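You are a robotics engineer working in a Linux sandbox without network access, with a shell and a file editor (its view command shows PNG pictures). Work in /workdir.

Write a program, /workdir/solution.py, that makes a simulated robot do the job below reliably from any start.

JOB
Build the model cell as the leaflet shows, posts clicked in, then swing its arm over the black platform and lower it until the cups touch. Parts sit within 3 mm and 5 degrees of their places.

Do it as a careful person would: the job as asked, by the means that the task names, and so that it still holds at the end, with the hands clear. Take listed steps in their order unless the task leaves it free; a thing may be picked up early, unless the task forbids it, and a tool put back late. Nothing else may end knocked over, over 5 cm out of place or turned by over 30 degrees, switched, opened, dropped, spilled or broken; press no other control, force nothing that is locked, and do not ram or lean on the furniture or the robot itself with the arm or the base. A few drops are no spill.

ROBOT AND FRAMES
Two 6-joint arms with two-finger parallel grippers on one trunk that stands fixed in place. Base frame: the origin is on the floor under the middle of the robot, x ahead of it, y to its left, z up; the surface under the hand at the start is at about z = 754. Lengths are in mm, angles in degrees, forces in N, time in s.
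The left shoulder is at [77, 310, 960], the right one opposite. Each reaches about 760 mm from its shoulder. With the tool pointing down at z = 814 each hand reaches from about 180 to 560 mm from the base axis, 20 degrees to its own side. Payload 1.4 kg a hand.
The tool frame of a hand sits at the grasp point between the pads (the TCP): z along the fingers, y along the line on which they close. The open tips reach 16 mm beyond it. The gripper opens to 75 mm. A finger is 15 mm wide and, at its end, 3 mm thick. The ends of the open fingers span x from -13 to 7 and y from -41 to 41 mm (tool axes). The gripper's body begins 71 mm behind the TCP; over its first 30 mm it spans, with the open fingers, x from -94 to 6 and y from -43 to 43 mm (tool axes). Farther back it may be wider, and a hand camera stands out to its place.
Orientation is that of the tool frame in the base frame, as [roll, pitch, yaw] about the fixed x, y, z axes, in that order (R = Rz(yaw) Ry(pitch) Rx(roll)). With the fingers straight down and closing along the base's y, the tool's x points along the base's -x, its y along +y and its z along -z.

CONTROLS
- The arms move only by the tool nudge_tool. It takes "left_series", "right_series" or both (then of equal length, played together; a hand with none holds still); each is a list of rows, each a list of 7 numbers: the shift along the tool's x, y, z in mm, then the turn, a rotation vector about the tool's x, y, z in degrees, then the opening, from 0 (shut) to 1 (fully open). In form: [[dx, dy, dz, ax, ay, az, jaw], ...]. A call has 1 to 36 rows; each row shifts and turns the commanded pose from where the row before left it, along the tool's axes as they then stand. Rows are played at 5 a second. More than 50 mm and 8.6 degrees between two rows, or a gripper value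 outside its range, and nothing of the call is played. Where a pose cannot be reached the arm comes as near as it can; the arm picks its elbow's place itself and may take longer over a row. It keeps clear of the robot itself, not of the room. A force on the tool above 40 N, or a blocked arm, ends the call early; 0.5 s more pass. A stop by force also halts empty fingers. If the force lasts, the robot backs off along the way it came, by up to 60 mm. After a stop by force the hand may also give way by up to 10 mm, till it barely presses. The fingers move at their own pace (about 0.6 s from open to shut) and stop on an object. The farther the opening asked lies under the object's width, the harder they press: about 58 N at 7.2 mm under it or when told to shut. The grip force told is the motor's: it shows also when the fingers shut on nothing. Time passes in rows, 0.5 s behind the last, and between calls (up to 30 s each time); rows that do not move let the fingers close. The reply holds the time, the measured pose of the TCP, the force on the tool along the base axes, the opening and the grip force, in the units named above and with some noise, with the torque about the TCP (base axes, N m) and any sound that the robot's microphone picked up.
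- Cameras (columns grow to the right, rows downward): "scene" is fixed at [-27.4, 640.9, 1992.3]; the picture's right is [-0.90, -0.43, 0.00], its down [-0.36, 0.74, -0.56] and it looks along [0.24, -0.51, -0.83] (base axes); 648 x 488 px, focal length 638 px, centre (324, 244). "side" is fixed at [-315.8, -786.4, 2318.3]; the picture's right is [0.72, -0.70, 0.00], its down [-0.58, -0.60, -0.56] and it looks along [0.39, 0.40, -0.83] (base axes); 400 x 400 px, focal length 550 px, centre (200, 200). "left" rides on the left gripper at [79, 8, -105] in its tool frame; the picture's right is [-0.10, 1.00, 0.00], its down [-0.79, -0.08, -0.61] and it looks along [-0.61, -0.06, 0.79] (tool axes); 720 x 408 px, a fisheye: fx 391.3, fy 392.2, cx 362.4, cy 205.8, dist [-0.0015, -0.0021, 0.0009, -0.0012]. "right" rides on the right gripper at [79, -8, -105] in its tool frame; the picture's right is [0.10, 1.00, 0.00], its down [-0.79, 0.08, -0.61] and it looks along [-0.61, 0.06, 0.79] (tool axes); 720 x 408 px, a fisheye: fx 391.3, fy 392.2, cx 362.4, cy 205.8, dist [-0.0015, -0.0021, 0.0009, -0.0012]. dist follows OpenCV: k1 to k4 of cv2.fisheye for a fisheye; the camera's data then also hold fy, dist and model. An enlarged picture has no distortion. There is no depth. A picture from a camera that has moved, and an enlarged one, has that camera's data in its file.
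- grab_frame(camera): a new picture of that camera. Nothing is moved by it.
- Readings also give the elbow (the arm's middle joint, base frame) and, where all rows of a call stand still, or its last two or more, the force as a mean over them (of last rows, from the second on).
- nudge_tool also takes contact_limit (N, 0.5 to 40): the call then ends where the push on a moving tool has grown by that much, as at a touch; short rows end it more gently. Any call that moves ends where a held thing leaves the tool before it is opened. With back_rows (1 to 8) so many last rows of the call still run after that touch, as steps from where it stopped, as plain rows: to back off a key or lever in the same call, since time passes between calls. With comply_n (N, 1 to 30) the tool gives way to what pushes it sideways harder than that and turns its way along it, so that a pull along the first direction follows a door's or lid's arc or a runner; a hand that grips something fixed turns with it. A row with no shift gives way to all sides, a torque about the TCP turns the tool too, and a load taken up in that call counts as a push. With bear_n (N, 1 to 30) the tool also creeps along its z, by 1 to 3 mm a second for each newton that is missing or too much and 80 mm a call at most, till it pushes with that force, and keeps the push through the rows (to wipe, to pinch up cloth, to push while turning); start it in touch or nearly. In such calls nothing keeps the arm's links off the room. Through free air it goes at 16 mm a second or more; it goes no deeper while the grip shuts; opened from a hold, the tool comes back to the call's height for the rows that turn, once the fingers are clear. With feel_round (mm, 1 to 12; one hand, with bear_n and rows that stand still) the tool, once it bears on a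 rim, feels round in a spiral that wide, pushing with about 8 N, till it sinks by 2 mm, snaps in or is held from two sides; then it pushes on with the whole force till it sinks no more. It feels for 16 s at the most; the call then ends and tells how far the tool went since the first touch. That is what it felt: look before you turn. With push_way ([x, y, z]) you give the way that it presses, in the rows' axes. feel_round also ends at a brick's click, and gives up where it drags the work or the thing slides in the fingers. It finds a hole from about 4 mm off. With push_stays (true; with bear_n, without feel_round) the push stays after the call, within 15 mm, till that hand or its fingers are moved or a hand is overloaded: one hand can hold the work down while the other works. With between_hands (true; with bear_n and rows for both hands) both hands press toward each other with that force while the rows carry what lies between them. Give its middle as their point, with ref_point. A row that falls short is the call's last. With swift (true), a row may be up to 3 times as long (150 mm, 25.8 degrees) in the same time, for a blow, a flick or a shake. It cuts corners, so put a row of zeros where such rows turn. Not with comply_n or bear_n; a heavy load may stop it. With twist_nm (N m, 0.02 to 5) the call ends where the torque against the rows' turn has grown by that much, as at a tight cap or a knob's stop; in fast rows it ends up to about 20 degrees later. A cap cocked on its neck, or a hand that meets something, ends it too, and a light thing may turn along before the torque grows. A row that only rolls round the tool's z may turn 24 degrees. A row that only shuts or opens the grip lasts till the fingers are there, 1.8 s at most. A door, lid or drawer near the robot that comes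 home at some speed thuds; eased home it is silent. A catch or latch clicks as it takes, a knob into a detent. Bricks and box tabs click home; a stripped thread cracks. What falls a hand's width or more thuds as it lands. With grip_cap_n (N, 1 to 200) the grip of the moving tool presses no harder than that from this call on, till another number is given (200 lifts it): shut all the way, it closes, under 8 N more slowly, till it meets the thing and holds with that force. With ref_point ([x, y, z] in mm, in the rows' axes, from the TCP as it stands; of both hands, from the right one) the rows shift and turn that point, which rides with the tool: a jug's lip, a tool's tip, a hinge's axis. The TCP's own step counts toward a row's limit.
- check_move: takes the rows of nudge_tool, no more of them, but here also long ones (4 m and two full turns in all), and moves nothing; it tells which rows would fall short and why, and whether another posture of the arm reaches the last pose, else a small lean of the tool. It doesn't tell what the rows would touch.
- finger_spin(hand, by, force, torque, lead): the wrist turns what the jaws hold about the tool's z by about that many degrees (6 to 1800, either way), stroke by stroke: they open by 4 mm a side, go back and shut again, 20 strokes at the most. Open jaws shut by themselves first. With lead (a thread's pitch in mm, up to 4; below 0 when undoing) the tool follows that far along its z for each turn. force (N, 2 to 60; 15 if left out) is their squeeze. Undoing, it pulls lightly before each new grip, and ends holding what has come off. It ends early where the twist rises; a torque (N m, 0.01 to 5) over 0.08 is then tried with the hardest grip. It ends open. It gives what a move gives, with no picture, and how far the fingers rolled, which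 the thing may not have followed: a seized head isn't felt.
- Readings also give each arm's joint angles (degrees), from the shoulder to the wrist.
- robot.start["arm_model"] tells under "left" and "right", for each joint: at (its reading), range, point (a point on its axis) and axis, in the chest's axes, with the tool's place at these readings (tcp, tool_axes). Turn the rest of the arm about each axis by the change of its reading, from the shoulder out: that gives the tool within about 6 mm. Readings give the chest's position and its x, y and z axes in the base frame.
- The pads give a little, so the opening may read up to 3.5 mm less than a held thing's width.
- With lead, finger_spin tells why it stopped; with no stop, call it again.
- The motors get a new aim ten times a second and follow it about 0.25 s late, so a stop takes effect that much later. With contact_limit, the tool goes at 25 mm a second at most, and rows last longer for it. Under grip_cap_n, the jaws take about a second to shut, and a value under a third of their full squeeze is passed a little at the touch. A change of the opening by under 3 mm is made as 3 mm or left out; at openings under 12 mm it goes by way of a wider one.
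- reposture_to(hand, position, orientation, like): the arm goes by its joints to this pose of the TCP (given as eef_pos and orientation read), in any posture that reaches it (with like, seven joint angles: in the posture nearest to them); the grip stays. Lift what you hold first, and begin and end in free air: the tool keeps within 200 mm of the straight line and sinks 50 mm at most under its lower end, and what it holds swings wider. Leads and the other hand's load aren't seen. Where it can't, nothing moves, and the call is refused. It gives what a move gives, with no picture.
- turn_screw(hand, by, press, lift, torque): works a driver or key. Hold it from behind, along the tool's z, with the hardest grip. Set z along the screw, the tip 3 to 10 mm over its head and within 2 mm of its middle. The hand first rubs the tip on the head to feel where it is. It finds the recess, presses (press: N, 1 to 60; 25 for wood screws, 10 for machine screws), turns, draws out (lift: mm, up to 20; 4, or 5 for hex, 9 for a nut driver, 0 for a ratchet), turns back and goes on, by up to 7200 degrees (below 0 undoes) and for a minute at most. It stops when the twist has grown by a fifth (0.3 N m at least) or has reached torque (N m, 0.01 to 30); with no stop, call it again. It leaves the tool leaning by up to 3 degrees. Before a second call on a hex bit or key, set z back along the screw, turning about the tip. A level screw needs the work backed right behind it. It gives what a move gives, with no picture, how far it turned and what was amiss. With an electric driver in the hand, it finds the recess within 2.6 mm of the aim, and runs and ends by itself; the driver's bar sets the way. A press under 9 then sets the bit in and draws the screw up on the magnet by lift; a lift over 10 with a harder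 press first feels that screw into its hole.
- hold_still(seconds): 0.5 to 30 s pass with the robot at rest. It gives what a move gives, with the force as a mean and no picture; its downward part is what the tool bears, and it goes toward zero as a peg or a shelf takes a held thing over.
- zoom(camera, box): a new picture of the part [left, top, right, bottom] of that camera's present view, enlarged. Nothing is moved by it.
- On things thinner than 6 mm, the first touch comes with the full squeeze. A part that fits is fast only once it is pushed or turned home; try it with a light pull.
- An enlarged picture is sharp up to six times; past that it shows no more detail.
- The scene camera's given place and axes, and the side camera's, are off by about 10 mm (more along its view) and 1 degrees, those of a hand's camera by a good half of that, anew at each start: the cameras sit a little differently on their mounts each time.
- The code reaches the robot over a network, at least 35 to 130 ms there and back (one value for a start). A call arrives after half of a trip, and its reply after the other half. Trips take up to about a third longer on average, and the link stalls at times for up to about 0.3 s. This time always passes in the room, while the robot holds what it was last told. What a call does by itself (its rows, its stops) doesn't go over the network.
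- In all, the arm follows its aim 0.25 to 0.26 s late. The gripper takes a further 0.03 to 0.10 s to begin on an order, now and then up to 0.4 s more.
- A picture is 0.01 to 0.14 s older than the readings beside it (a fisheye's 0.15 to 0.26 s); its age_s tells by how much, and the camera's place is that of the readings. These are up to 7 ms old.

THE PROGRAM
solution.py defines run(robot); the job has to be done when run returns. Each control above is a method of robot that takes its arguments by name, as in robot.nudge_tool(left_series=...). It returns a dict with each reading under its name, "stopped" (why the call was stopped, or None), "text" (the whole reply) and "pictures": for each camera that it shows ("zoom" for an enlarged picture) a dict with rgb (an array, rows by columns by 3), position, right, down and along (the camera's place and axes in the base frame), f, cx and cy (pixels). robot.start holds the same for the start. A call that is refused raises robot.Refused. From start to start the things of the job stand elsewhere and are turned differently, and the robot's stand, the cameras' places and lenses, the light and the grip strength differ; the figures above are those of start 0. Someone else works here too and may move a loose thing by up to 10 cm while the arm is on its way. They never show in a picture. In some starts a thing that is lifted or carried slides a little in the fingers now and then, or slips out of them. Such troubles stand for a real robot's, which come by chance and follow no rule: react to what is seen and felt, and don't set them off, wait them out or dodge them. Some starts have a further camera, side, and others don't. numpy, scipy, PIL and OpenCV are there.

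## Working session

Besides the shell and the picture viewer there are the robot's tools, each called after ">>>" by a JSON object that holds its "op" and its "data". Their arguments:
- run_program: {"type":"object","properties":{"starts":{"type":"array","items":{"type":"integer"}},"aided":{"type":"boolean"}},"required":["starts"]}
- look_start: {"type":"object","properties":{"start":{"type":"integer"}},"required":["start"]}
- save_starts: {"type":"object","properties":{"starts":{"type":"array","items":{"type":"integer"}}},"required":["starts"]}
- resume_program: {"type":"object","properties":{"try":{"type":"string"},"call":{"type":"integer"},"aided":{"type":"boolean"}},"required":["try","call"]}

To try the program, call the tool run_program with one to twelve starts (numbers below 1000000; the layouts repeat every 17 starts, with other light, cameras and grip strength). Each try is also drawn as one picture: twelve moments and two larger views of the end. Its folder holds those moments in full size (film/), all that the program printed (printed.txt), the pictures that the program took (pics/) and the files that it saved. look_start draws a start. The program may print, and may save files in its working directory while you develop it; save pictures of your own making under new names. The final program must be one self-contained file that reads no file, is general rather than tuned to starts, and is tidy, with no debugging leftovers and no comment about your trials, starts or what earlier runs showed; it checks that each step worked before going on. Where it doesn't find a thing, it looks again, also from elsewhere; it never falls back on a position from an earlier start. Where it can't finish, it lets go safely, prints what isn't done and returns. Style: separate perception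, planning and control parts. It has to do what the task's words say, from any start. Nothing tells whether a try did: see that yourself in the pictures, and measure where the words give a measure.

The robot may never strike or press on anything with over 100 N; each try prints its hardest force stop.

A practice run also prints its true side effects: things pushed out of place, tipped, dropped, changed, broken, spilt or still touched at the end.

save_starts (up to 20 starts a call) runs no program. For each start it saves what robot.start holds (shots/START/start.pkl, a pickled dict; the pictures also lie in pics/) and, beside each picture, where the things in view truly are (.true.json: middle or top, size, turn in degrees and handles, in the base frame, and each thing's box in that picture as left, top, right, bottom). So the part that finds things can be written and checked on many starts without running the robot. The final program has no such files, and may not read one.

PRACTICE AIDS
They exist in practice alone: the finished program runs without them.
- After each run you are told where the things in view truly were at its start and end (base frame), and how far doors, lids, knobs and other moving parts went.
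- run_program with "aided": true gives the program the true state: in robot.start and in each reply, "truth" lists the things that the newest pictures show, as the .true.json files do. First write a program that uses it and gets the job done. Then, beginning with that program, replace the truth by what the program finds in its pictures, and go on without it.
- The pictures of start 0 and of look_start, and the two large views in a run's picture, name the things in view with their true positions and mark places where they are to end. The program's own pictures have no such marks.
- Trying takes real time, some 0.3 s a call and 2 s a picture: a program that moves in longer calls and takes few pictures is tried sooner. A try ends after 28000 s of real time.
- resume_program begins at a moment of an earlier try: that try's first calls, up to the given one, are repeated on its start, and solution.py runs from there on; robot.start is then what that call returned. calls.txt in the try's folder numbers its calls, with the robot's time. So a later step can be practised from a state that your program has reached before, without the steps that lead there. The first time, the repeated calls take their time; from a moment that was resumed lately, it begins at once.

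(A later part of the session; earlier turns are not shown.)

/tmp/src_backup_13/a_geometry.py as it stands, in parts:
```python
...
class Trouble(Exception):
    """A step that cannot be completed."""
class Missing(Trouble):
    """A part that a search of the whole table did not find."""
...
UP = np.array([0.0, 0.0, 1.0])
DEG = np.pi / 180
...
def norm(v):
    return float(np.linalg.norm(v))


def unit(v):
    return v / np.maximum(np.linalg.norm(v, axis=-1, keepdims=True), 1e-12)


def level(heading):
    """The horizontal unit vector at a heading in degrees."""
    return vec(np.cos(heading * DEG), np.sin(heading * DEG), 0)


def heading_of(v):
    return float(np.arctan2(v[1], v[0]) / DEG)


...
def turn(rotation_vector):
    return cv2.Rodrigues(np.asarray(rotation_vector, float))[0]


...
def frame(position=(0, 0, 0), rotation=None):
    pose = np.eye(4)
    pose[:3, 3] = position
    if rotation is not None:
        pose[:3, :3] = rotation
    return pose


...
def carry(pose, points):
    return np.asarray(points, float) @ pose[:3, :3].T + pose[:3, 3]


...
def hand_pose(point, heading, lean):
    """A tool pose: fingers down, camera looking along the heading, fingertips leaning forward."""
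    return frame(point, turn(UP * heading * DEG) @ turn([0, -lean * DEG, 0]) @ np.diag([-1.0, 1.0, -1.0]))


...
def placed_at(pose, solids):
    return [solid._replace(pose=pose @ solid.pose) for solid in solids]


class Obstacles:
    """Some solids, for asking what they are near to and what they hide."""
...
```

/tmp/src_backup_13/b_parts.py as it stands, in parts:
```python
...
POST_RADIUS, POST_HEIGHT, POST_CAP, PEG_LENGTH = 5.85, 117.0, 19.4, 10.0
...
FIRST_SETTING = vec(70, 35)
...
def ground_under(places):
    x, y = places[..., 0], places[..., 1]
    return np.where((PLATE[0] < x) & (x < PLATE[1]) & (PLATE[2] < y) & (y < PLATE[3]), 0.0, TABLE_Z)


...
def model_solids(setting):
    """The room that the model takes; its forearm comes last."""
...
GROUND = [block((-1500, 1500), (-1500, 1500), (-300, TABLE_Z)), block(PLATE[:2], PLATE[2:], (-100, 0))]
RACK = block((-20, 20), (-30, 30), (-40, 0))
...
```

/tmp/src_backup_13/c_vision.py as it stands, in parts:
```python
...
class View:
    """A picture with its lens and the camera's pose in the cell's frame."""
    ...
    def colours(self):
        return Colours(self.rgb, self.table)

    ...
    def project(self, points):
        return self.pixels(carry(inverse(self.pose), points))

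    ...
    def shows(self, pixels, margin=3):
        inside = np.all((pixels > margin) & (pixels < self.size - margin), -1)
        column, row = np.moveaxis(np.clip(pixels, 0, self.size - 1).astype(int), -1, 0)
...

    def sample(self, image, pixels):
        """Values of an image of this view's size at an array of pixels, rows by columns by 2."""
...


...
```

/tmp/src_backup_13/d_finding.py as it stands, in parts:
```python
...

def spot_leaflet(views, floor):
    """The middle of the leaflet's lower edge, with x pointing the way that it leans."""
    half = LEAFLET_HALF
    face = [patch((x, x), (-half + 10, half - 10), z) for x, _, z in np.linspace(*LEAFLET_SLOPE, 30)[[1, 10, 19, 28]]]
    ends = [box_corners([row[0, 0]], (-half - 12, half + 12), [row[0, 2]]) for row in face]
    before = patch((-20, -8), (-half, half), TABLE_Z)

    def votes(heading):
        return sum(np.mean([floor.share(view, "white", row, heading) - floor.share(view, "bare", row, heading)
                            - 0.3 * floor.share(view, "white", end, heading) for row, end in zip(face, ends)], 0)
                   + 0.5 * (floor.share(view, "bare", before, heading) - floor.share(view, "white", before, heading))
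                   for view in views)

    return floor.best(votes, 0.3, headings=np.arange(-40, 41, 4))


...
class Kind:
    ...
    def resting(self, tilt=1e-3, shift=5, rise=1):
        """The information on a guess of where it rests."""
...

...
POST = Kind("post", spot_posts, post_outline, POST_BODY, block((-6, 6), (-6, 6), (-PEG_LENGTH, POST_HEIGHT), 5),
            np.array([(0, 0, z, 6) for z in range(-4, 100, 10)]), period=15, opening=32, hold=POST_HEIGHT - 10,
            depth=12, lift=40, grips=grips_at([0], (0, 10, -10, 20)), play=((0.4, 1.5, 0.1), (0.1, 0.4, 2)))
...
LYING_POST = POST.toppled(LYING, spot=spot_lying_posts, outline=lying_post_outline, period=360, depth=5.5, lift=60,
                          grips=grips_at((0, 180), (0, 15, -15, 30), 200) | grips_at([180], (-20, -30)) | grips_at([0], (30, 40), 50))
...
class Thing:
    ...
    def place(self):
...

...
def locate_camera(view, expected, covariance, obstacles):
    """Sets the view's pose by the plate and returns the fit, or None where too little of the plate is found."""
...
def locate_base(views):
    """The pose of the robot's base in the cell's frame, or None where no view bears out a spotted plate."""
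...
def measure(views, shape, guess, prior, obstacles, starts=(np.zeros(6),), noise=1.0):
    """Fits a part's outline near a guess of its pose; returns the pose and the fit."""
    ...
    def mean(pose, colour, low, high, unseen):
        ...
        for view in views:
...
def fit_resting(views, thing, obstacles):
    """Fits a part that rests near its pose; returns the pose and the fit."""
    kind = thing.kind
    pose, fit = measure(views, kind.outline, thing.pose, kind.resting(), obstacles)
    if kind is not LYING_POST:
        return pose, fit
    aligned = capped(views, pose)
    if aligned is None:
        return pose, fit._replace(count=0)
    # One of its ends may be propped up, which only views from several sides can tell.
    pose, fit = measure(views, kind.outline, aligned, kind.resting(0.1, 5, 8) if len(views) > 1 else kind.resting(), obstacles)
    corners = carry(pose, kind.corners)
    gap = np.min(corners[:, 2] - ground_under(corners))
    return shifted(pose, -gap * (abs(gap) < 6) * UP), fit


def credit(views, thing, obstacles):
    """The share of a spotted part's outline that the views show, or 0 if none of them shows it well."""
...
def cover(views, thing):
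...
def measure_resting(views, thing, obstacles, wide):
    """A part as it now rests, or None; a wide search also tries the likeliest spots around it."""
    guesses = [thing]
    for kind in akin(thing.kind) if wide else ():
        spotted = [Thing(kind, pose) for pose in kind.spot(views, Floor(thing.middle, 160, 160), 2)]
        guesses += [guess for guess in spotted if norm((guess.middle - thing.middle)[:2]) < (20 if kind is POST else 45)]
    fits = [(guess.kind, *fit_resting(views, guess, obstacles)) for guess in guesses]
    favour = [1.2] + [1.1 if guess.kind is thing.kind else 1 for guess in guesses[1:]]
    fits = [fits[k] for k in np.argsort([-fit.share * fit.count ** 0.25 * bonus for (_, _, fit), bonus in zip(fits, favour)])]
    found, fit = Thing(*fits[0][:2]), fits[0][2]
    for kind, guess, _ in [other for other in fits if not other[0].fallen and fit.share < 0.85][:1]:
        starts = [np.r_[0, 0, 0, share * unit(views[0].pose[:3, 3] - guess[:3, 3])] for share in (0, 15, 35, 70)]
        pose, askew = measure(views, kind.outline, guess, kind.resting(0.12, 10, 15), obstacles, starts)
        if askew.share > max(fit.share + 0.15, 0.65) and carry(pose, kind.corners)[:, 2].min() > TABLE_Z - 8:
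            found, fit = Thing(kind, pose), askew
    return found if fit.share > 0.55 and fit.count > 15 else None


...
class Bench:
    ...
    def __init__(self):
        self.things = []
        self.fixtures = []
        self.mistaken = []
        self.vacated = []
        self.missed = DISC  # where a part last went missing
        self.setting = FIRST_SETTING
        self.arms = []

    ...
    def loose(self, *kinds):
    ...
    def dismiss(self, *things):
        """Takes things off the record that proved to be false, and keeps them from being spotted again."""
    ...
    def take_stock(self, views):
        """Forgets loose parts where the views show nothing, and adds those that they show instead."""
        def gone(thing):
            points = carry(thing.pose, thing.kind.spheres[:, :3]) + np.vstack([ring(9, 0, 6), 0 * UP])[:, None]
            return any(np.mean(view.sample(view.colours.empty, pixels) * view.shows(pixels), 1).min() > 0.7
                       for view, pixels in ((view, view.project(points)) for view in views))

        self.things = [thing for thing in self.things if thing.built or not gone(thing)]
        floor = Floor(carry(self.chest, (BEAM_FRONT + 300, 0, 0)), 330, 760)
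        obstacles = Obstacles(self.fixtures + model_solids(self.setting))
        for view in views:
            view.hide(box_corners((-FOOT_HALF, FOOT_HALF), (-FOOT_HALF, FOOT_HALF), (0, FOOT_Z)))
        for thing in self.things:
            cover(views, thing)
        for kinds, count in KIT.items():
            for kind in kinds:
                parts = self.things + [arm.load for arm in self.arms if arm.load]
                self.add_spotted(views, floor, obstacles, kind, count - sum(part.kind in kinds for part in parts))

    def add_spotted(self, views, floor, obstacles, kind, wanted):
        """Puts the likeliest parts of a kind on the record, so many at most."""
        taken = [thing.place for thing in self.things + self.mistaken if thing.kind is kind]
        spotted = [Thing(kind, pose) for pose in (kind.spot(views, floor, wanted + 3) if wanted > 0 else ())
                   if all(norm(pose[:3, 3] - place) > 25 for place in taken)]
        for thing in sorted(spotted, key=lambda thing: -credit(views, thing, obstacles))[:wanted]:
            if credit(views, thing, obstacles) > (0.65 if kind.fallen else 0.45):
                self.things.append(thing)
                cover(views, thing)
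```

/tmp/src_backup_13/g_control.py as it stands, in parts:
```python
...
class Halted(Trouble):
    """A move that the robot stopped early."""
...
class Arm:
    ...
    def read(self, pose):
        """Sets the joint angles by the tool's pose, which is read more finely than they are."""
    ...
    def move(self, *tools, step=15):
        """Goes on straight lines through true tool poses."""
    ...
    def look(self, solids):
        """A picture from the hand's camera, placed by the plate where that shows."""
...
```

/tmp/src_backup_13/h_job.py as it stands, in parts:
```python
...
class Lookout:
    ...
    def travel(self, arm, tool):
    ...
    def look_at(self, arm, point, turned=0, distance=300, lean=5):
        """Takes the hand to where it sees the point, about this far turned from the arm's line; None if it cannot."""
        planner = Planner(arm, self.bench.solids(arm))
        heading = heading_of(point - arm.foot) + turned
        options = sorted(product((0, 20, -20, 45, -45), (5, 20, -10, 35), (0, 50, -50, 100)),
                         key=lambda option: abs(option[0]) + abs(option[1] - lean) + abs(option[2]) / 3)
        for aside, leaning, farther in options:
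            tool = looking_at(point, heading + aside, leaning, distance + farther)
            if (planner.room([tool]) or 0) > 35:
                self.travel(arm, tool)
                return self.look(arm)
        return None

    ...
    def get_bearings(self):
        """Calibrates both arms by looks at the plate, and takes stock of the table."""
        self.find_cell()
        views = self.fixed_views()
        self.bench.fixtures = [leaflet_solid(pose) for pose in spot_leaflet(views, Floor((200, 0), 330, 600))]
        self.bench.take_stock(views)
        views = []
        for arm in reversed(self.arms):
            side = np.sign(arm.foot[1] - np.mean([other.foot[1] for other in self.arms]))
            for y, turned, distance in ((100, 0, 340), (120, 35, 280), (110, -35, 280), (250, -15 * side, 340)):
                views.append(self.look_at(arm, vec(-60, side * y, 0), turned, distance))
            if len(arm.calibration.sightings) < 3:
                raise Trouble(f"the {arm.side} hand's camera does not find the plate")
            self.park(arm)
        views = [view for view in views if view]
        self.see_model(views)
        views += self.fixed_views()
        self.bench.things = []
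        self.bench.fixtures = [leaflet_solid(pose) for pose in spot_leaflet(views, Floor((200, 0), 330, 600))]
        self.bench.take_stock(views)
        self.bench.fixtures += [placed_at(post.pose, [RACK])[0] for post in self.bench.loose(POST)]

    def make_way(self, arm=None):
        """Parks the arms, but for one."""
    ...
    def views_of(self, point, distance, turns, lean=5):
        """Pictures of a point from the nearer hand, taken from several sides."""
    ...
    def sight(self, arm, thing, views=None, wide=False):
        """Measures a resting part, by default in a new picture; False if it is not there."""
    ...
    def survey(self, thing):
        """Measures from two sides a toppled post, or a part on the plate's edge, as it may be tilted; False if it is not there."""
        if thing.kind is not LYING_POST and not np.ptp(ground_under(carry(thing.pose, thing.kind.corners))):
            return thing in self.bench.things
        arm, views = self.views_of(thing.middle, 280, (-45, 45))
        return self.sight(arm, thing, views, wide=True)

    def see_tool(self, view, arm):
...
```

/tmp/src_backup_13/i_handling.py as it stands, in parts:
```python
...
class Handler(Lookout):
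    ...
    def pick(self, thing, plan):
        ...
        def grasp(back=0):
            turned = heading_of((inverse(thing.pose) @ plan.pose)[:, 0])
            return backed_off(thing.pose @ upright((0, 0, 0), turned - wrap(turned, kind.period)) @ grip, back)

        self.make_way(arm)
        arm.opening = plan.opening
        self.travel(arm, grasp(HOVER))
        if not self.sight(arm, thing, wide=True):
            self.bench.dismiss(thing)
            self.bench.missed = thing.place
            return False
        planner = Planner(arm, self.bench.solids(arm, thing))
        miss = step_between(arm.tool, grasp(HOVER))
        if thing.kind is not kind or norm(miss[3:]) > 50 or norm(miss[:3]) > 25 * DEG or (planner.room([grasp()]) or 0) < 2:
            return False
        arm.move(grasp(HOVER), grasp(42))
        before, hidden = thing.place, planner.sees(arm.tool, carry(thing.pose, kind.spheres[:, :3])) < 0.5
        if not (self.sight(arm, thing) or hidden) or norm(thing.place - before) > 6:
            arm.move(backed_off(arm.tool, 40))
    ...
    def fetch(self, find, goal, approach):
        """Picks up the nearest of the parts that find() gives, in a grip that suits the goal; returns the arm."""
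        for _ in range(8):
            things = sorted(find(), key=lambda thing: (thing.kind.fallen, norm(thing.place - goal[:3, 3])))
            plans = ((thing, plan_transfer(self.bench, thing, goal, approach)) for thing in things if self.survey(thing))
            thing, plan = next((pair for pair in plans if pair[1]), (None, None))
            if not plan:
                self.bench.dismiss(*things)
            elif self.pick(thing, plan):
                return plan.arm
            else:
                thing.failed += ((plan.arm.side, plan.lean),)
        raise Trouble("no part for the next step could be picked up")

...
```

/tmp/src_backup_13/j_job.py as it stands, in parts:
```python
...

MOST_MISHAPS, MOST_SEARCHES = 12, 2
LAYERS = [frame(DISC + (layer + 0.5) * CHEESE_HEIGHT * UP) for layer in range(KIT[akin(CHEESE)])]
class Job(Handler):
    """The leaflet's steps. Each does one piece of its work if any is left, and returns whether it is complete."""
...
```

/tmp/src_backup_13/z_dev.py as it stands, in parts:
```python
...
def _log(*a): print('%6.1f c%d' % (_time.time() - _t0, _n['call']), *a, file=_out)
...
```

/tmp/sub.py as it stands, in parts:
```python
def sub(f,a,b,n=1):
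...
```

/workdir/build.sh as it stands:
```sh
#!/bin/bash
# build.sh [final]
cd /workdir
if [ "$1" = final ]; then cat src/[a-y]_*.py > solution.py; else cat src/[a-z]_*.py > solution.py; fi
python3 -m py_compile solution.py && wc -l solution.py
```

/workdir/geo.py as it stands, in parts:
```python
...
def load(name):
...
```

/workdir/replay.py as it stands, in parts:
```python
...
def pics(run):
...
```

```bash
cd /workdir && for r in 039_start62 040_start68 040_start71 042_start68 050_start114; do grep -B1 "would meet" runs/$r/out.txt | sed 's/hand out of reach, approached as far as the arm can: //; s/the arm would meet the robot.s body/MEET/' | tr -s ' ' | cut -c1-250 | head -8; echo; done; sed -n 84,96p src/b_parts.py; sed -n 112,122p src/b_parts.py; grep -n -A3 "^class Trouble\|^class Halted\|^class Missing" src/*.py; sed -n 125,182p src/f_planning.py
```

```text
 415.2 c99 route 2 clear 80..38 q [ -4. -40. 134. 85. 87. -34.] t0.1
 418.6 c100 play r 12 p[-344. -306.3 214.6] h21 l6 err [0. 0. 0.] r0.0 F [ 1. 0. -1.] w 74.9 right row 10 (row 10: MEET; short by 9.0 mm an
--
 422.3 c101 route 2 clear 81..38 q [-11. -40. 133. 81. 93. 37.] t0.0
 425.3 c102 play l 9 p[-339.2 329.7 210.2] h46 l5 err [0. 0. 0.] r0.0 F [-0. 1. 1.] w 74.9 left row 8 (row 8: MEET; short by 14.0 mm and 
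--
 568.1 c149 route 2 clear 81..49 q [-12. -34. 132. 83. 86. -62.] t0.1
 572.0 c150 play r 15 p[-336.3 -329.7 209.2] h45 l5 err [0. 0. 0.] r0.0 F [ 1. -1. -0.] w 74.9 right row 14 (row 14: MEET; short by 10.0 mm a

 368.4 c84 route 2 clear 82..48 q [ 40. -35. 132. 85. 95. 69.] t0.1
 371.1 c85 play l 12 p[-255.6 391.9 215.8] h31 l5 err [0. 0. 0.] r0.0 F [ 1. -0. 2.] w 75.0 left row 10 (row 10: MEET; short by 3.0 mm and

1336.1 c329 route 2 clear 43..39 q [ 20. -43. 134. 85. 93. 38.] t0.1
1338.7 c330 play l 7 p[-312.3 431.3 223.8] h14 l4 err [0. 0. 0.] r0.0 F [ 0. -0. 1.] w 26.6 left row 6 (row 6: MEET; short by 19.0 mm and 
--
1635.8 c456 route 2 clear 43..39 q [ 20. -43. 135. 85. 93. 38.] t0.1
1638.1 c457 play l 7 p[-309.5 435.5 218.2] h14 l3 err [0. 0. 0.] r0.0 F [1. 1. 1.] w 26.6 left row 6 (row 6: MEET; short by 21.0 mm and 

 685.5 c190 route 2 clear 81..44 q [-29. -37. 133. 85. 86. -71.] t0.0
 688.6 c191 play r 14 p[-256.6 -204.9 212.2] h37 l5 err [0. 0. 0.] r0.0 F [-1. 1. -1.] w 74.9 right row 13 (row 13: MEET; short by 11.0 mm a
--
1277.5 c364 route 2 clear 82..44 q [-29. -37. 133. 84. 86. -71.] t0.0
1280.0 c365 play r 14 p[-256.7 -205.6 212.8] h36 l5 err [0. 0. 0.] r0.0 F [ 1. -1. 1.] w 74.9 right row 13 (row 13: MEET; short by 11.0 mm a

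 756.7 c241 route 2 clear 39..46 q [ 39. -19. 131. 53. 104. 40.] t0.1
 758.5 c242 play r 12 p[-147.7 -134.5 154.6] h25 l27 err [0. 0. 0.] r0.0 F [ 1. 0. -0.] w 46.1 right row 6 (row 6: MEET; short by 7.0 mm and 
--
 798.1 c258 route 2 clear 33..43 q [ 39. -19. 132. 52. 104. 40.] t0.1
 800.1 c259 play r 13 p[-146.4 -138.1 151.8] h27 l29 err [0. 0. 0.] r0.0 F [-0. -2. -2.] w 46.1 right row 6 (row 6: MEET; short by 4.0 mm and 
--
 838.8 c275 route 2 clear 34..43 q [ 39. -19. 132. 52. 104. 40.] t0.1
 840.4 c276 play r 13 p[-147.4 -134.8 152.2] h23 l27 err [0. 0. 0.] r0.0 F [ 0. -0. -0.] w 46.1 right row 7 (row 7: MEET; short by 6.0 mm and 

    foot, top = LEAFLET_SLOPE
    slope = unit(top - foot)
    sheet = block((0, norm(top - foot)), (-LEAFLET_HALF, LEAFLET_HALF), (-40, 0))
    return placed_at(pose @ frame(foot, np.stack([slope, vec(0, 1, 0), np.cross(slope, (0, 1, 0))], 1)), [sheet])[0]


GROUND = [block((-1500, 1500), (-1500, 1500), (-300, TABLE_Z)), block(PLATE[:2], PLATE[2:], (-100, 0))]
RACK = block((-20, 20), (-30, 30), (-40, 0))
# The beam and the pole of the robot's stand, from the middle of its chest.
BEAM_FRONT = 168.0
STAND = [block((-130, BEAM_FRONT), (-430, 430), (-167, -107)), rod(vec(-60, 0, -110), vec(-60, 0, 800), 45)]


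    spheres += [(-44, 0, z, 31) for z in (-115, -145, -175, -205)] + [(-82, 0, -108, 17)]
    spheres += [(87, 0, -115, 26), (55, 0, -121, 11), (30, 0, -124, 11), (5, 0, -127, 11)]
    return np.array(spheres, float)


src/a_geometry.py:21:class Trouble(Exception):
src/a_geometry.py-22-    """A step that cannot be completed."""
src/a_geometry.py-23-
src/a_geometry.py-24-
src/a_geometry.py:25:class Missing(Trouble):
src/a_geometry.py-26-    """A part that a search of the whole table did not find."""
src/a_geometry.py-27-
src/a_geometry.py-28-
--
src/g_control.py:10:class Halted(Trouble):
src/g_control.py-11-    """A move that the robot stopped early."""
src/g_control.py-12-
src/g_control.py-13-
            while True:
                for (a, b), passable in verdicts.items():
                    if not passable:
                        lengths[a, b] = lengths[b, a] = 0
                distances, before = dijkstra(lengths, indices=1, return_predecessors=True)
                if np.isinf(distances[0]) or len(verdicts) > 12 * len(nodes):
                    break
                way = [0]
                while way[-1] != 1:
                    way.append(before[way[-1]])
                for a, b in zip(way, way[1:]):
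                    if (a, b) not in verdicts:
                        verdicts[a, b] = free(nodes[a], nodes[b])
                    if not verdicts[a, b]:
                        break
                else:
                    return [nodes[k] for k in way]
            for share in np.clip(random.uniform(-0.3, 1.3, 90), 0, 1):
                noise = scatter * random.normal(0, vec(16, 16, 20, 18, 12, 20) * DEG)
                angles = np.clip(start + share * (goal - start) + noise, *self.limits)
                if spare(angles) > 4:
                    nodes.append(angles)
        return None


Choice = namedtuple("Choice", "score pose")
Transfer = namedtuple("Transfer", "score arm lean grip opening pose direct")
Handhold = namedtuple("Handhold", "score arm point grip end")


def best_turn(arm, planner, kind, pose, grip, way):
    """Of the poses that a part's symmetry allows, the one with the most room on a way and the best sight at its start."""
    choices = []
    for angle in np.arange(0, 360, kind.period):
        part = pose @ upright((0, 0, 0), angle)
        tools = way(part @ grip)
        turned = abs(wrap(heading_of(np.cross(tools[0][:3, 1], UP)) - heading_of(pose[:3, 3] - arm.foot)))
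        room = planner.room(tools) if turned < 118 else None
        if room is not None and room > 2:
            sight = planner.sees(tools[0], carry(part, kind.spheres[:, :3]))
            choices.append(Choice(30 * np.log(min(room, 30)) - turned / 10 + 80 * sight ** 2, part))
    return max(choices, key=lambda choice: choice.score, default=None)


def post_approach(outward):
    return 30 * UP + 16 * outward


def plan_put(arm, planner, kind, grip, goal, approach):
    return best_turn(arm, planner, kind, goal, grip, lambda tool: [
        tool, shifted(tool, approach), shifted(tool, kind.lift * UP)])


def plan_pick(arm, planner, thing, grip):
    return best_turn(arm, planner, thing.kind, thing.pose, grip, lambda tool: [
        backed_off(tool, HOVER), backed_off(tool, HOVER / 2), tool, shifted(tool, thing.kind.lift * UP)])
```

```bash
cd /workdir && python3 - <<'EOF'
import glob, os
from PIL import Image, ImageDraw
run='049_start114'
calls=[int(l.split()[0]) for l in open(f'runs/{run}/calls.txt') if 'grab_frame' in l]
fs=[f for f in sorted(glob.glob(f'runs/{run}/pics/*.png'),key=lambda f:int(os.path.basename(f).split('_')[0])) if not os.path.basename(f).startswith('000')]
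calls=calls[len(calls)-len(fs):]
it=[(c,f) for c,f in zip(calls,fs) if 'scene' in f and c>100]
it=it[:14]+it[14::8]
im=Image.new('RGB',(120*12,160*((len(it)+11)//12)))
for i,(c,f) in enumerate(it):
    t=Image.open(f).convert('RGB').crop((265,305,340,405)).resize((120,160),Image.LANCZOS); ImageDraw.Draw(t).text((2,1),str(c),fill=(0,0,255)); im.paste(t,(120*(i%12),160*(i//12)))
im.save('v/big.jpg',quality=90)
EOF
grep -h -A8 "plan post" runs/0[3-5]*/out.txt | awk '/plan post/{match($0,/(left|right), -?[0-9]+/); k=substr($0,RSTART,RLENGTH); sub(/.*, /,"",k); got=0} /resting post/{ if(!got){got=1; n[k]++; if ($0 ~ /resting post None/) f[k]++ } } END{for(k in n) print "lean",k,n[k],"failed",f[k]+0}'; grep -h -A8 "plan post.*, 20, " runs/0[3-5]*/out.txt | grep "resting post" | tr -s ' ' | cut -c1-120 | head -12; grep -n "Halted" src/*.py; grep -n -A5 "^def nudged\|^def spread(" src/a_geometry.py src/c_vision.py | cut -d- -f3-; cat exp.sh e12.py
```

```text
lean  166 failed 0
 391.4 c88 resting post [ 45.3 246.9 0.1] h0 tilt [0. 0.] d [-0. 0. 0. 1.1 2. 0.1] *0.98/54 0.98/48 TRUE [ 45. 247. 0.] 
 394.0 c90 resting post [ 45.3 246.6 0.2] h0 tilt [ 0. -0.] d [ 0. 0. -0. -0. -0.3 0.1] *0.95/58 TRUE [ 45. 247. 0.] -90
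 493.4 c131 resting post [ 45.9 247.2 0.3] h0 tilt [ 0. -0.] d [0. 0. 0. 0.7 0.6 0.1] 0.93/42 *0.93/50 TRUE [ 45. 247. 0
 496.0 c133 resting post [ 45.8 247.1 0.2] h0 tilt [-0. -0.] d [ 0. -0. 0. -0.1 -0.2 -0. ] *0.95/57 TRUE [ 45. 247. 0.] 
 441.3 c87 resting post [ 45.4 246.9 0.1] h0 tilt [-0. -0.] d [ 0. -0. 0. 2.3 -1.2 0.1] *0.93/52 0.93/52 TRUE [ 45. 247.
 444.5 c89 resting post [ 45.3 246.9 0.5] h0 tilt [ 0. -0.] d [-0. 0. 0. -0.1 0. 0.3] *0.83/67 TRUE [ 45. 247. 0.] -90.0
 394.7 c86 resting post [ 45.2 246.8 0.1] h-0 tilt [-0. -0.] d [ 0. -0. -0. 2. 2.3 0.1] *0.98/55 0.98/51 TRUE [ 45. 247.
 399.0 c88 resting post [ 45.2 246.9 0.3] h-0 tilt [ 0. -0.] d [ 0. 0. -0. 0. 0. 0.3] *0.98/59 TRUE [ 45. 247. 0.] -90.0
 350.9 c86 resting post [ 45.3 247.1 0.4] h0 tilt [ 0. -0.] d [ 0. 0. 0. -1.5 -1. 0.4] *0.99/73 0.99/73 TRUE [ 45. 247. 
 354.4 c88 resting post [ 45.3 247.5 0.9] h0 tilt [ 0. -0.] d [ 0. 0. 0. -0. 0.4 0.6] *0.95/99 TRUE [ 45. 247. 0.] -90.0
src/g_control.py:10:class Halted(Trouble):
src/g_control.py:99:            raise Halted(f"the {self.side} arm did not get through its move")
src/g_control.py:162:        with suppress(Halted):
src/a_geometry.py:94:def nudged(pose, step):
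    """The pose turned about its own origin by step[:3] and shifted by step[3:], in the outer axes."""
    return frame(pose[:3, 3] + step[3:], turn(step[:3]) @ pose[:3, :3])


def shifted(pose, shift):

src/a_geometry.py:129:def spread(*sigmas):
    """The information matrix of independent values with these standard deviations."""
    return np.diag(1 / np.array(sigmas, float) ** 2)


def spread_about(point, axes, turns, shifts):
#!/bin/bash
# usage: exp.sh experiment_file [try_dir call]
cd /workdir; ./build.sh >/dev/null; cat $1 >> solution.py
if [ -n "$2" ]; then python3 - "$2" "$3" >> solution.py <<'P'
import sys,pickle,zlib,base64
s=pickle.load(open('runs/'+sys.argv[1]+'/states.pkl','rb'))[int(sys.argv[2])]
print("\nimport zlib as _z, base64 as _b\n_CALL=%s\n_STATE=_z.decompress(_b.b64decode(%r))"%(sys.argv[2],base64.b64encode(zlib.compress(s))))
P
fi; python3 -c "exec(compile(open('solution.py').read().replace(\"open('out.txt'\",\"open('/tmp/out.txt'\"),'s','exec'))"; wc solution.py

_MOST = 520
def experiment(job):
    for t in job.bench.things + job.bench.vacated + job.bench.mistaken: t.failed = ()
    job.bench.take_stock(job.views_of(job.bench.missed, 320, (-30, 30))[1])
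    steps = [job.stack_cheeses, job.fit_posts, job.seat_platform, job.swing_arm, job.lower_arm]
    for _ in range(20):
        try:
            if all(step() for step in steps): break
        except Trouble:
            with suppress(Trouble): job.recover()
    job.make_way()
```

View /workdir/v/big.jpg

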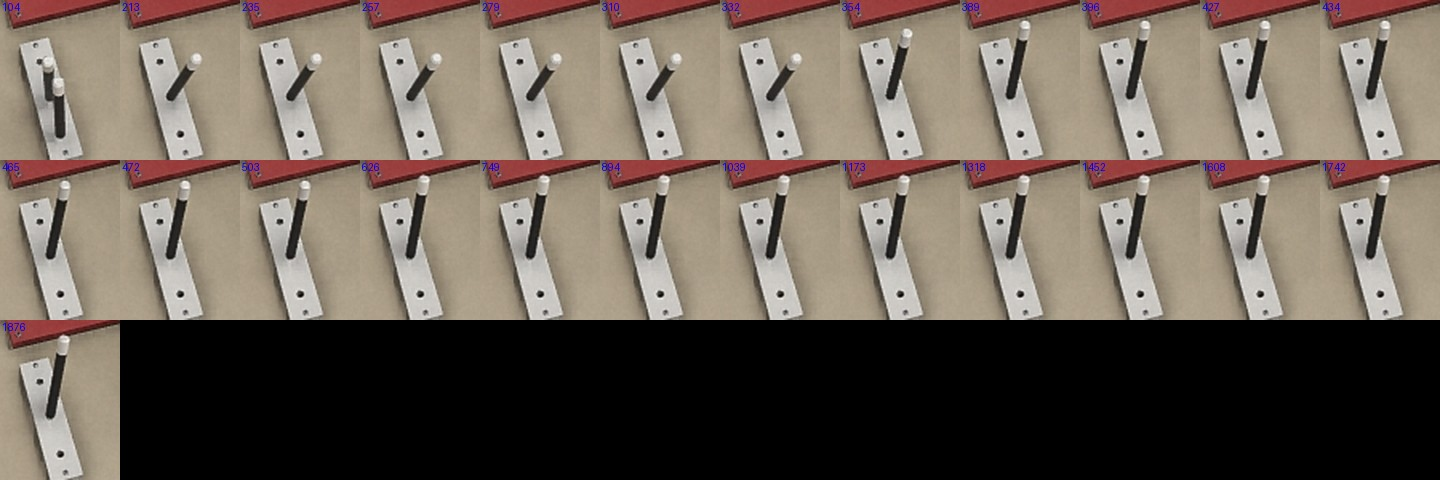

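```bash
cd /workdir && cat sub.py; sed -n 1,62p src/d_finding.py; grep -n -A14 "def project\|def shows\|def sample" src/c_vision.py | cut -d- -f2- | head -50; sed -n 155,170p src/g_control.py; sed -n 1,200p src/z_dev.py | cut -c1-200 | grep -n "_wrap\|def run\|experiment\|_MOST" 
```

```text
def sub(f,a,b,n=1):
    f='/workdir/src/'+f if '/' not in f else f
    s=open(f).read(); assert s.count(a)>=1,(f,a); open(f,'w').write(s.replace(a,b) if n==0 else s.replace(a,b,n))
# ---------------------------------------------------------------------------------------------
# Perception: finding the things
# ---------------------------------------------------------------------------------------------

class Floor:
    """A grid of places on the table and the plate, on which pictures vote for where a thing is."""

    def __init__(self, middle, half_x, half_y, step=4.0):
        self.step = step
        xs, ys = (np.arange(-half, half + 1, step) for half in (half_x, half_y))
        self.places = np.stack(np.meshgrid(xs + middle[0], ys + middle[1], [0.0], indexing="ij"), -1)[:, :, 0]
        self.slices = {}

    def grounded(self):
        """The same grid, with heights counted from what is underfoot and not from the plate's top."""
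        floor = copy(self)
        floor.places, floor.slices = self.places + ground_under(self.places)[..., None] * UP, {}
        return floor

    def share(self, view, colour, points, heading=0.0):
        """For each place, what share of these level points of a thing there shows in this colour."""
        key = (id(view), colour, points[0, 2])
        if key not in self.slices:
            pixels = view.project(self.places + points[0, 2] * UP)
            self.slices[key] = view.sample(getattr(view.colours, colour).astype(np.float32), pixels) * view.shows(pixels)
        cells = np.round(carry(upright((0, 0, 0), heading), points)[:, :2] / self.step).astype(int)
        reach = np.abs(cells).max()
        kernel = np.zeros((2 * reach + 1, 2 * reach + 1), np.float32)
        np.add.at(kernel, tuple((cells + reach).T), 1 / len(cells))
        return cv2.filter2D(self.slices[key], -1, kernel, borderType=cv2.BORDER_CONSTANT)

    def best(self, votes, least, apart=50, headings=(0,), count=1, height=0.0):
        """The poses with the most votes, best first; votes(heading) gives them for each place."""
        scores = np.stack([votes(heading) for heading in headings])
        poses = []
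        while len(poses) < count and scores.max() > least:
            k, row, column = np.unravel_index(scores.argmax(), scores.shape)
            poses.append(upright(self.places[row, column] + height * UP, headings[k]))
            scores[:, np.linalg.norm(self.places - self.places[row, column], axis=-1) < apart] = -np.inf
        return poses


def patch(xs, ys, height, spacing=4.0):
    """Level points that fill a rectangle."""
    return box_corners(*(np.arange(low, high + 0.1, spacing) for low, high in (xs, ys)), [height])


def border(xs, ys, height):
    """Level points round a rectangle."""
    points = patch(xs, ys, height)
    return points[np.any((points == points.min(0)) | (points == points.max(0)), 1, where=[True, True, False])]


def spot_plate(views, floor, headings):
    """Roughly where the red plate lies, with its black foot and disc."""
    x0, x1, y0, y1 = PLATE
    red = border((x0 + 12, x1 - 12), (y0 + 12, y1 - 12), 0)
    around = border((x0 - 24, x1 + 24), (y0 - 24, y1 + 24), 0)
    marks = np.vstack([DISC + ring(14, 0, 24), patch((-32, 32), (-32, 32), 0, 16)])

    def votes(heading):
        return sum(floor.share(view, "red", red, heading)
121:    def project(self, points):
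        return self.pixels(carry(inverse(self.pose), points))

    def hide(self, points):
        """Leaves out the part of the picture that a convex body covers."""
        rim = np.round(np.clip(self.project(points), -3000, 3000)).astype(np.int32)
        cv2.fillConvexPoly(self.hidden, cv2.convexHull(rim), 1)

    def without(self, bodies):
        """A copy with some convex bodies left out."""
        view = copy(self)
        view.hidden = self.hidden.copy()
        for points in bodies:
            view.hide(points)
        return view
-
137:    def shows(self, pixels, margin=3):
        inside = np.all((pixels > margin) & (pixels < self.size - margin), -1)
        column, row = np.moveaxis(np.clip(pixels, 0, self.size - 1).astype(int), -1, 0)
        return inside & (self.hidden[row, column] == 0)

142:    def sample(self, image, pixels):
        """Values of an image of this view's size at an array of pixels, rows by columns by 2."""
        pixels = (pixels - 0.5).astype(np.float32)
        return cv2.remap(image, pixels[..., 0], pixels[..., 1], cv2.INTER_LINEAR, borderMode=cv2.BORDER_REPLICATE)


# Points on an outline, the outline's direction there, a direction out of the body, and the colours expected.
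Edge = namedtuple("Edge", "points along outward cue")


class Fit(namedtuple("Fit", "x information count sought weakest")):
    """Fitted values, with how many of the outline's points were found in place, and how well its worst edge shows."""

    @property
    def share(self):
            bent = angles - force * UP @ joint_slopes(axes, points, pose[:3, 3])[3:] / STIFFNESS
            aims += poses_between(aims[-1], self.chain.posture(bent).tool, 8, 3)
        self.go(aims[1:])

    def press(self):
        """Pushes down, harder step by step, until something clicks or slides, and eases off."""
        start = self.tool
        with suppress(Halted):
            for count, force in enumerate(np.arange(7, 50, 3.5)):
                height = self.tool[2, 3]
                self.push(force, shifted(start, (height - start[2, 3]) * UP))
                if self.clicked or height - self.tool[2, 3] > (3.5 if count else 8) or self.force[2] > MOST_PUSH:
                    break
        self.push(0, shifted(start, (self.tool[2, 3] - start[2, 3]) * UP))

    def shut(self, force=200):
6:_MOST, _TROUBLES = 560, 6
19:            if _n['call'] > _MOST or _n.get('troubles', 0) > _TROUBLES: raise RuntimeError('dev cap')
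25:def _wrap(owner, name, after):
38:_wrap(Arm, 'play', _after_play)
50:_wrap(globals(), 'locate_camera', _after_locate)
60:_wrap(globals(), 'measure', _after_measure)
68:_wrap(globals(), 'measure_resting', lambda r, t, views, thing, ob, wide: _report('resting', r and r.pose, views, (r or thing).kind, thing.pose, ob, wide=wide))
69:_wrap(globals(), 'measure_held', lambda r, t, view, kind, guess, ob: _report('held', r, [view], kind, guess, ob))
70:_wrap(Planner, 'route', lambda r, t, s, a, b: _log('  route', len(r), 'clear %.0f..%.0f' % (s.clearance(a), s.clearance(b)), 'q', (b / DEG).round(), 't%.1f' % t))
71:_wrap(globals(), 'plan_transfer', lambda r, t, s, th, *a: _log(' plan', _kname(th.kind), th.place.round(), r and (round(r.score), r.arm.side, r.lean, round(heading_of(r.pose[:, 0])), round(r.opening))
72:_wrap(globals(), 'plan_handhold', lambda r, t, b, goal: _log(' handhold', goal, r and (round(r.score), r.arm.side, r.point.round(), _hl(r.grip), r.grip[2, 1].round(2), r.end), 't%.1f' % t))
77:_wrap(globals(), 'measure_model', _after_model)
78:_wrap(globals(), 'model_setting', lambda r, *a: _log('  setting', r))
79:_wrap(Bench, 'take_stock', lambda r, t, s, v: _n.__setitem__('fits', []) or _log(' stock', [(_kname(x.kind)[:2], *x.place[:2].round().tolist()) for x in s.things if not x.built], 't%.1f' % t))
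106:_wrap(Job, '__init__', lambda r, t, s, robot: _n.__setitem__('job', s))
112:def run(robot):
116:            _n['call'] = _CALL; _n['job'] = _alive(_pk.loads(_STATE), robot); experiment(_n['job'])
117:        elif 'experiment' in globals(): experiment(Job(robot))
```

```bash
cd /workdir && cat > /tmp/edit1.py <<'EOF'
import sys; sys.path.insert(0,'/workdir')
from sub import sub
# leaning posts
sub('d_finding.py','''def spot_leaflet(views, floor):''','''def spot_leaning_posts(views, holes):
    """For each hole, the likeliest pose of a post that leans in it."""
    turns = np.array([turn(tilt * DEG * level(heading)) for tilt, heading in product(range(6, 25, 2), range(0, 360, 5))])
    heights = np.linspace(8, POST_HEIGHT - 3, 24)

    def votes(view, hole):
        pixels = view.project(hole + turns[:, None, :, 2] * heights[:, None])
        black, white = (view.sample(mask.astype(np.float32), pixels) for mask in (view.colours.black, view.colours.white))
        return np.mean(np.where(heights < POST_HEIGHT - POST_CAP, black, 2 * white) * view.shows(pixels), 1)

    return [frame(hole, turns[np.argmax(sum(votes(view, hole) for view in views))]) for hole in holes]


def spot_leaflet(views, floor):''')
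sub('d_finding.py','''    pose, fit = measure(views, kind.outline, thing.pose, kind.resting(), obstacles)
    if kind is not LYING_POST:''','''    leaning = kind is POST and thing.pose[2, 2] < np.cos(3 * DEG)
    pose, fit = measure(views, kind.outline, thing.pose, kind.resting(0.03) if leaning else kind.resting(), obstacles)
    if kind is not LYING_POST:''')
sub('d_finding.py','''        starts = [np.r_[0, 0, 0, share * unit(views[0].pose[:3, 3] - guess[:3, 3])] for share in (0, 15, 35, 70)]
        pose, askew = measure(views, kind.outline, guess, kind.resting(0.12, 10, 15), obstacles, starts)
        if askew''','''        if thing.kind is POST and kind is POST:
            pose, askew = fit_resting(views, Thing(POST, *spot_leaning_posts(views, [thing.place])), obstacles)
        else:
            starts = [np.r_[0, 0, 0, share * unit(views[0].pose[:3, 3] - guess[:3, 3])] for share in (0, 15, 35, 70)]
            pose, askew = measure(views, kind.outline, guess, kind.resting(0.12, 10, 15), obstacles, starts)
        if askew''')
sub('d_finding.py','''        self.fixtures = []
        self.mistaken''','''        self.fixtures = []
        self.rack = []  # the holes in which the posts stood at first
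        self.mistaken''')
sub('d_finding.py','''                self.add_spotted(views, floor, obstacles, kind, count - sum(part.kind in kinds for part in parts))
''','''                wanted = count - sum(part.kind in kinds for part in parts)
                if wanted > 0:
                    self.add_spotted(views, obstacles, kind, kind.spot(views, floor, wanted + 3), wanted)
''')
sub('d_finding.py','''    def add_spotted(self, views, floor, obstacles, kind, wanted):
        """Puts the likeliest parts of a kind on the record, so many at most."""
        taken = [thing.place for thing in self.things + self.mistaken if thing.kind is kind]
        spotted = [Thing(kind, pose) for pose in (kind.spot(views, floor, wanted + 3) if wanted > 0 else ())
                   if all(norm(pose[:3, 3] - place) > 25 for place in taken)]
        for thing in sorted(spotted, key=lambda thing: -credit(views, thing, obstacles))[:wanted]:
            if credit(views, thing, obstacles) > (0.65 if kind.fallen else 0.45):
                self.things.append(thing)
                cover(views, thing)
''','''    def add_spotted(self, views, obstacles, kind, poses, wanted):
        """Puts the likeliest parts of a kind on the record, so many at most."""
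        if kind is POST:
            poses = poses + spot_leaning_posts(views, self.rack)
        taken = [thing.place for thing in self.things + self.mistaken if thing.kind is kind]
        spotted = [Thing(kind, pose) for pose in poses if all(norm(pose[:3, 3] - place) > 25 for place in taken)]
        for thing in sorted(spotted, key=lambda thing: -credit(views, thing, obstacles)):
            if wanted > 0 and credit(views, thing, obstacles) > (0.65 if kind.fallen else 0.45):
                self.things.append(thing)
                cover(views, thing)
                wanted -= 1
''')
sub('h_job.py','''        self.bench.fixtures += [placed_at(post.pose, [RACK])[0] for post in self.bench.loose(POST)]
''','''        self.bench.rack = [post.place for post in self.bench.loose(POST)]
        self.bench.fixtures += [placed_at(frame(hole), [RACK])[0] for hole in self.bench.rack]
''')
# a second look before a part is written off
sub('h_job.py','''        """Measures from two sides a toppled post, or a part on the plate's edge, as it may be tilted; False if it is not there."""
        if thing.kind is not LYING_POST and not np.ptp(ground_under(carry(thing.pose, thing.kind.corners))):
            return thing in self.bench.things
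        arm, views = self.views_of(thing.middle, 280, (-45, 45))
        return self.sight(arm, thing, views, wide=True)
''','''        """Measures a part on the record from two sides; False if it is not there."""
        if thing not in self.bench.things:
            return False
        arm, views = self.views_of(thing.middle, 280, (-45, 45))
        return self.sight(arm, thing, views, wide=True)

    def confirm(self, thing):
        """Whether a part is there; a toppled post or a part on the plate's edge may be tilted, so it is surveyed."""
        if thing.kind is LYING_POST or np.ptp(ground_under(carry(thing.pose, thing.kind.corners))):
            return self.survey(thing)
        return thing in self.bench.things
''')
sub('i_handling.py','''            self.bench.dismiss(thing)
            self.bench.missed = thing.place
            return False''','''            if len(thing.failed) > 1 or not self.survey(thing):
                self.bench.dismiss(thing)
                self.bench.missed = thing.place
            return False''')
sub('i_handling.py','for thing in things if self.survey(thing))','for thing in things if self.confirm(thing))')
sub('i_handling.py','raise Trouble("no part for the next step could be picked up")','raise Missing("no part for the next step could be picked up")')
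sub('a_geometry.py','"""A part that a search of the whole table did not find."""','"""A part that could not be found on the whole table, or not be picked up in many attempts."""')
sub('j_job.py','MOST_MISHAPS, MOST_SEARCHES = 12, 2','MOST_MISHAPS, MOST_SEARCHES = 12, 3')
# a refused viewpoint
sub('g_control.py','''    """A move that the robot stopped early."""
''','''    """A move that the robot stopped early."""


class Barred(Halted):
    """A move that would have led out of the arm's reach, or too near to the robot itself."""
''')
sub('g_control.py','''            raise Halted(f"the {self.side} arm did not get through its move")''','''            raise (Halted if self.reply["stopped"] else Barred)(f"the {self.side} arm did not get through its move")''')
sub('h_job.py','''                self.travel(arm, tool)
                return self.look(arm)
''','''                with suppress(Barred):
                    self.travel(arm, tool)
                    return self.look(arm)
''')
EOF
python3 /tmp/edit1.py && ./build.sh && cat lib.py | head -40 && cat > t66.py <<'EOF'
from replay import *
import time
run='049_start114'; P=pics(run)
base=locate_base([View(load(f)) for f in sorted(glob.glob(f'runs/{run}/pics/000_*.png'))] or [View(load(P[1])),View(load(P[2]))])
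def view(c):
    v=View(load(P[c]))
    cov=np.diag(np.r_[[3*DEG]*3,[25]*3]**2)
    f=locate_camera(v, base@v.told_pose, cov, Obstacles(model_solids(FIRST_SETTING)))
    return v if f else None
ob=Obstacles(GROUND)
v=view(107); print('107 camera',v and v.pose[:3,3].round(), v and v.pose[:3,2].round(2))
def tilt(p): return (round(np.degrees(np.arccos(min(1,p[2,2]))),1), round(heading_of(p[:3,2])), p[:3,3].round(1))
for cs in [(96,),(98,),(102,),(107,),(109,),(137,),(158,),(160,),(162,),(209,),(211,),(209,211),(216,),(218,),(231,),(233,),(231,233),(238,),(253,),(255,),(308,),(328,),(330,)]:
    vs=[x for x in map(view,cs) if x]
    if not vs: print(cs,'no camera'); continue
    t=time.time(); th=Thing(POST,frame((44,298,0)))
    r=measure_resting(vs,th,ob,True)
    g=Thing(POST,*spot_leaning_posts(vs,[th.place]))
    print(cs, r and (r.kind.fallen,*tilt(r.pose)), '| spot',tilt(g.pose)[:2],'credit %.2f'%credit(vs,g,ob),'t%.1f'%(time.time()-t))
EOF
python3 t66.py
```

```text
2521 solution.py
import glob,pickle,json
exec(''.join(open(f).read() for f in sorted(glob.glob('/workdir/src/[a-y]_*.py'))))
from geo import load
from PIL import Image
np.set_printoptions(precision=2,suppress=True,linewidth=200)
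def overlay(view,edges,to_camera,reach=3,scale=2,im=None):
    if im is None:
        im=cv2.resize(np.clip(view.rgb*(1-.3*(view.hidden[...,None]>0)),0,255).astype(np.uint8),None,fx=scale,fy=scale,interpolation=cv2.INTER_CUBIC)
    for e in edges:
        l=carry(to_camera,e.points); px=view.pixels(l)
        for p in px[view.shows(px)&(l[:,2]>0)]: cv2.circle(im,tuple(np.round((p*scale-.5)*8).astype(int).tolist()),8,(0,255,0),-1,cv2.LINE_AA,3)
        P,q,n,_=match_edge(view,e,to_camera,reach)
        d=np.linalg.norm(view.pixels(carry(to_camera,P))-q,axis=1)
        for p,dd in zip(q,d): cv2.circle(im,tuple(np.round((p*scale-.5)*8).astype(int).tolist()),8,(0,255,255) if dd<.6 else (255,0,255),-1,cv2.LINE_AA,3)
    return im
def tiles(ims,cols,out='v/a.png',scale=1):
    h=max(i.shape[0] for i in ims);w=max(i.shape[1] for i in ims);W=np.zeros((h*((len(ims)+cols-1)//cols),w*cols,3),np.uint8)
    for k,i in enumerate(ims): W[k//cols*h:k//cols*h+i.shape[0],k%cols*w:k%cols*w+i.shape[1]]=i
    Image.fromarray(cv2.resize(W,None,fx=scale,fy=scale,interpolation=cv2.INTER_AREA)).save(out)
107 camera [ 52. 378. 283.] [-0.06 -0.61 -0.79]
(96,) (False, np.float64(10.4), 77, array([ 45.2, 295.6,   0.4])) | spot (np.float64(8.0), 90) credit 1.00 t0.8
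(98,) (False, np.float64(11.1), 73, array([ 44.7, 297.2,   0.8])) | spot (np.float64(8.0), 80) credit 1.00 t0.6
(102,) (False, np.float64(10.2), 80, array([ 43.7, 294.7,   1.4])) | spot (np.float64(6.0), 85) credit 1.00 t0.6
(107,) (False, np.float64(10.3), 77, array([ 45.6, 295.5,   0.3])) | spot (np.float64(12.0), 70) credit 0.79 t0.4
(109,) (False, np.float64(9.9), 76, array([ 44.6, 296.1,   0.5])) | spot (np.float64(8.0), 95) credit 1.00 t0.8
(137,) (False, np.float64(13.3), 50, array([ 46.2, 295.7,   0.8])) | spot (np.float64(14.0), 55) credit 0.98 t0.5
(158,) (False, np.float64(10.7), 87, array([ 44.7, 295.5,   0.6])) | spot (np.float64(12.0), 95) credit 1.00 t0.6
(160,) no camera
(162,) (False, np.float64(9.6), 92, array([ 42.8, 296.4,   0.9])) | spot (np.float64(12.0), 95) credit 1.00 t0.8
(209,) (False, np.float64(17.0), 136, array([ 44.3, 295.7,   0.6])) | spot (np.float64(18.0), 150) credit 0.92 t0.5
(211,) no camera
(209, 211) (False, np.float64(17.0), 136, array([ 44.3, 295.7,   0.6])) | spot (np.float64(18.0), 150) credit 0.92 t0.4
(216,) (False, np.float64(16.9), 135, array([ 44.9, 295.7,   0.2])) | spot (np.float64(18.0), 145) credit 1.00 t0.6
(218,) None | spot (np.float64(6.0), -20) credit 0.00 t0.4
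(231,) (False, np.float64(17.1), 136, array([ 43.9, 295.6,   0.9])) | spot (np.float64(18.0), 130) credit 0.99 t0.4
(233,) no camera
(231, 233) (False, np.float64(17.1), 136, array([ 43.9, 295.6,   0.9])) | spot (np.float64(18.0), 130) credit 0.99 t0.4
(238,) (False, np.float64(16.9), 135, array([ 44.9, 295.7,   0.2])) | spot (np.float64(18.0), 145) credit 1.00 t0.5
(253,) (False, np.float64(17.1), 136, array([ 44.3, 295.9,   0.8])) | spot (np.float64(18.0), 130) credit 0.99 t0.4
(255,) no camera
(308,) no camera
(328,) (False, np.float64(17.1), 136, array([ 44.7, 295.8,   0.8])) | spot (np.float64(12.0), 125) credit 0.94 t0.5
(330,) no camera
```

```bash
cd /workdir && python3 - <<'EOF'
s=open('t66.py').read()
s=s[:s.index('for cs in')]+'''
for c in [k for k in P if 12<k<110 and 'left' in P[k]]:
    v=view(c)
    if not v: continue
    out=[]
    for y in (247,295,343):
        r=measure_resting([v],Thing(POST,frame((45,y,0))),ob,False)
        out.append(r and '%.0f/%d'%tilt(r.pose)[:2])
    if any(out): print(c,out,end='; ')
'''
exec(s)
EOF
sed -n 88,96p runs/049_start114/calls.txt | tr '\n' ';'
```

```text
107 camera [ 52. 378. 283.] [-0.06 -0.61 -0.79]
13 ['0/108', '0/113', '0/129']; 15 [None, '0/118', '0/125']; 19 ['0/-33', None, '0/4']; 24 ['0/-114', '0/-95', '0/-87']; 26 [None, '0/-104', '0/-85']; 30 ['0/-111', '0/-103', '0/-84']; 32 ['0/156', '0/-71', None]; 36 ['0/-86', None, None]; 38 ['0/-95', None, None]; 42 ['0/150', '0/-145', '0/-28']; 53 ['0/118', '0/132', None]; 55 ['0/113', None, None]; 57 ['0/112', None, None]; 59 ['0/112', None, None]; 63 ['0/114', '0/137', None]; 74 ['0/120', '0/108', None]; 76 ['0/-86', '0/-21', None]; 78 ['0/-86', None, None]; 82 ['0/166', '0/-76', None]; 84 ['0/66', None, None]; 86 ['0/111', '0/110', '0/97']; 88 ['0/-55', None,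 None]; 90 ['0/-65', '0/3', None]; 96 [None, '10/77', '0/-4']; 98 [None, '11/73', '0/-9']; 102 [None, '11/78', '0/121']; 107 [None, '10/77', '0/-60']; 109 [None, '10/76', '0/-66']; 88 162.2 s grab_frame;89 164.7 s nudge_tool;90 164.8 s grab_frame;91 167.1 s nudge_tool;92 168.1 s nudge_tool;93 170.0 s nudge_tool;94 172.3 s nudge_tool;95 174.3 s nudge_tool;96 174.3 s grab_frame;
```

```bash
cd /workdir
cat > e13.py <<'EOF'

_fit_posts = Job.fit_posts
def _tip(job):
    if not _n.get('tipped'):
        _n['tipped'] = True
        rnd = np.random.default_rng(int(abs(job.robot.start['left_eef_pos'][0]) * 10))
        arm = job.arms[0]; job.make_way(arm)
        posts = job.bench.loose(POST)
        for k in rnd.permutation(3)[:rnd.integers(1, 3)]:
            post = posts[k]; way = level(rnd.choice([0, 180]) + rnd.uniform(-55, 55)); far = rnd.uniform(22, 32)
            at = lambda s, z: hand_pose(post.place + s * way + z * UP, 0, 0)
            arm.opening = 0.0
            job.travel(arm, at(-26, 175)); arm.move(at(-26, 122)); arm.move(at(far - 12, 122), step=3); arm.move(at(far - 20, 124), at(far - 20, 185))
            forget = rnd.random() < 0.4
            _log('PRACTICE TIP', post.place.round(), round(heading_of(way)), round(far), 'forgotten' if forget else '')
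            if forget: job.bench.things.remove(post)
        arm.opening = 32
    return _fit_posts(job)
Job.fit_posts = _tip
EOF
./exp.sh e13.py
```

```text
  2540  15108 124876 solution.py
```

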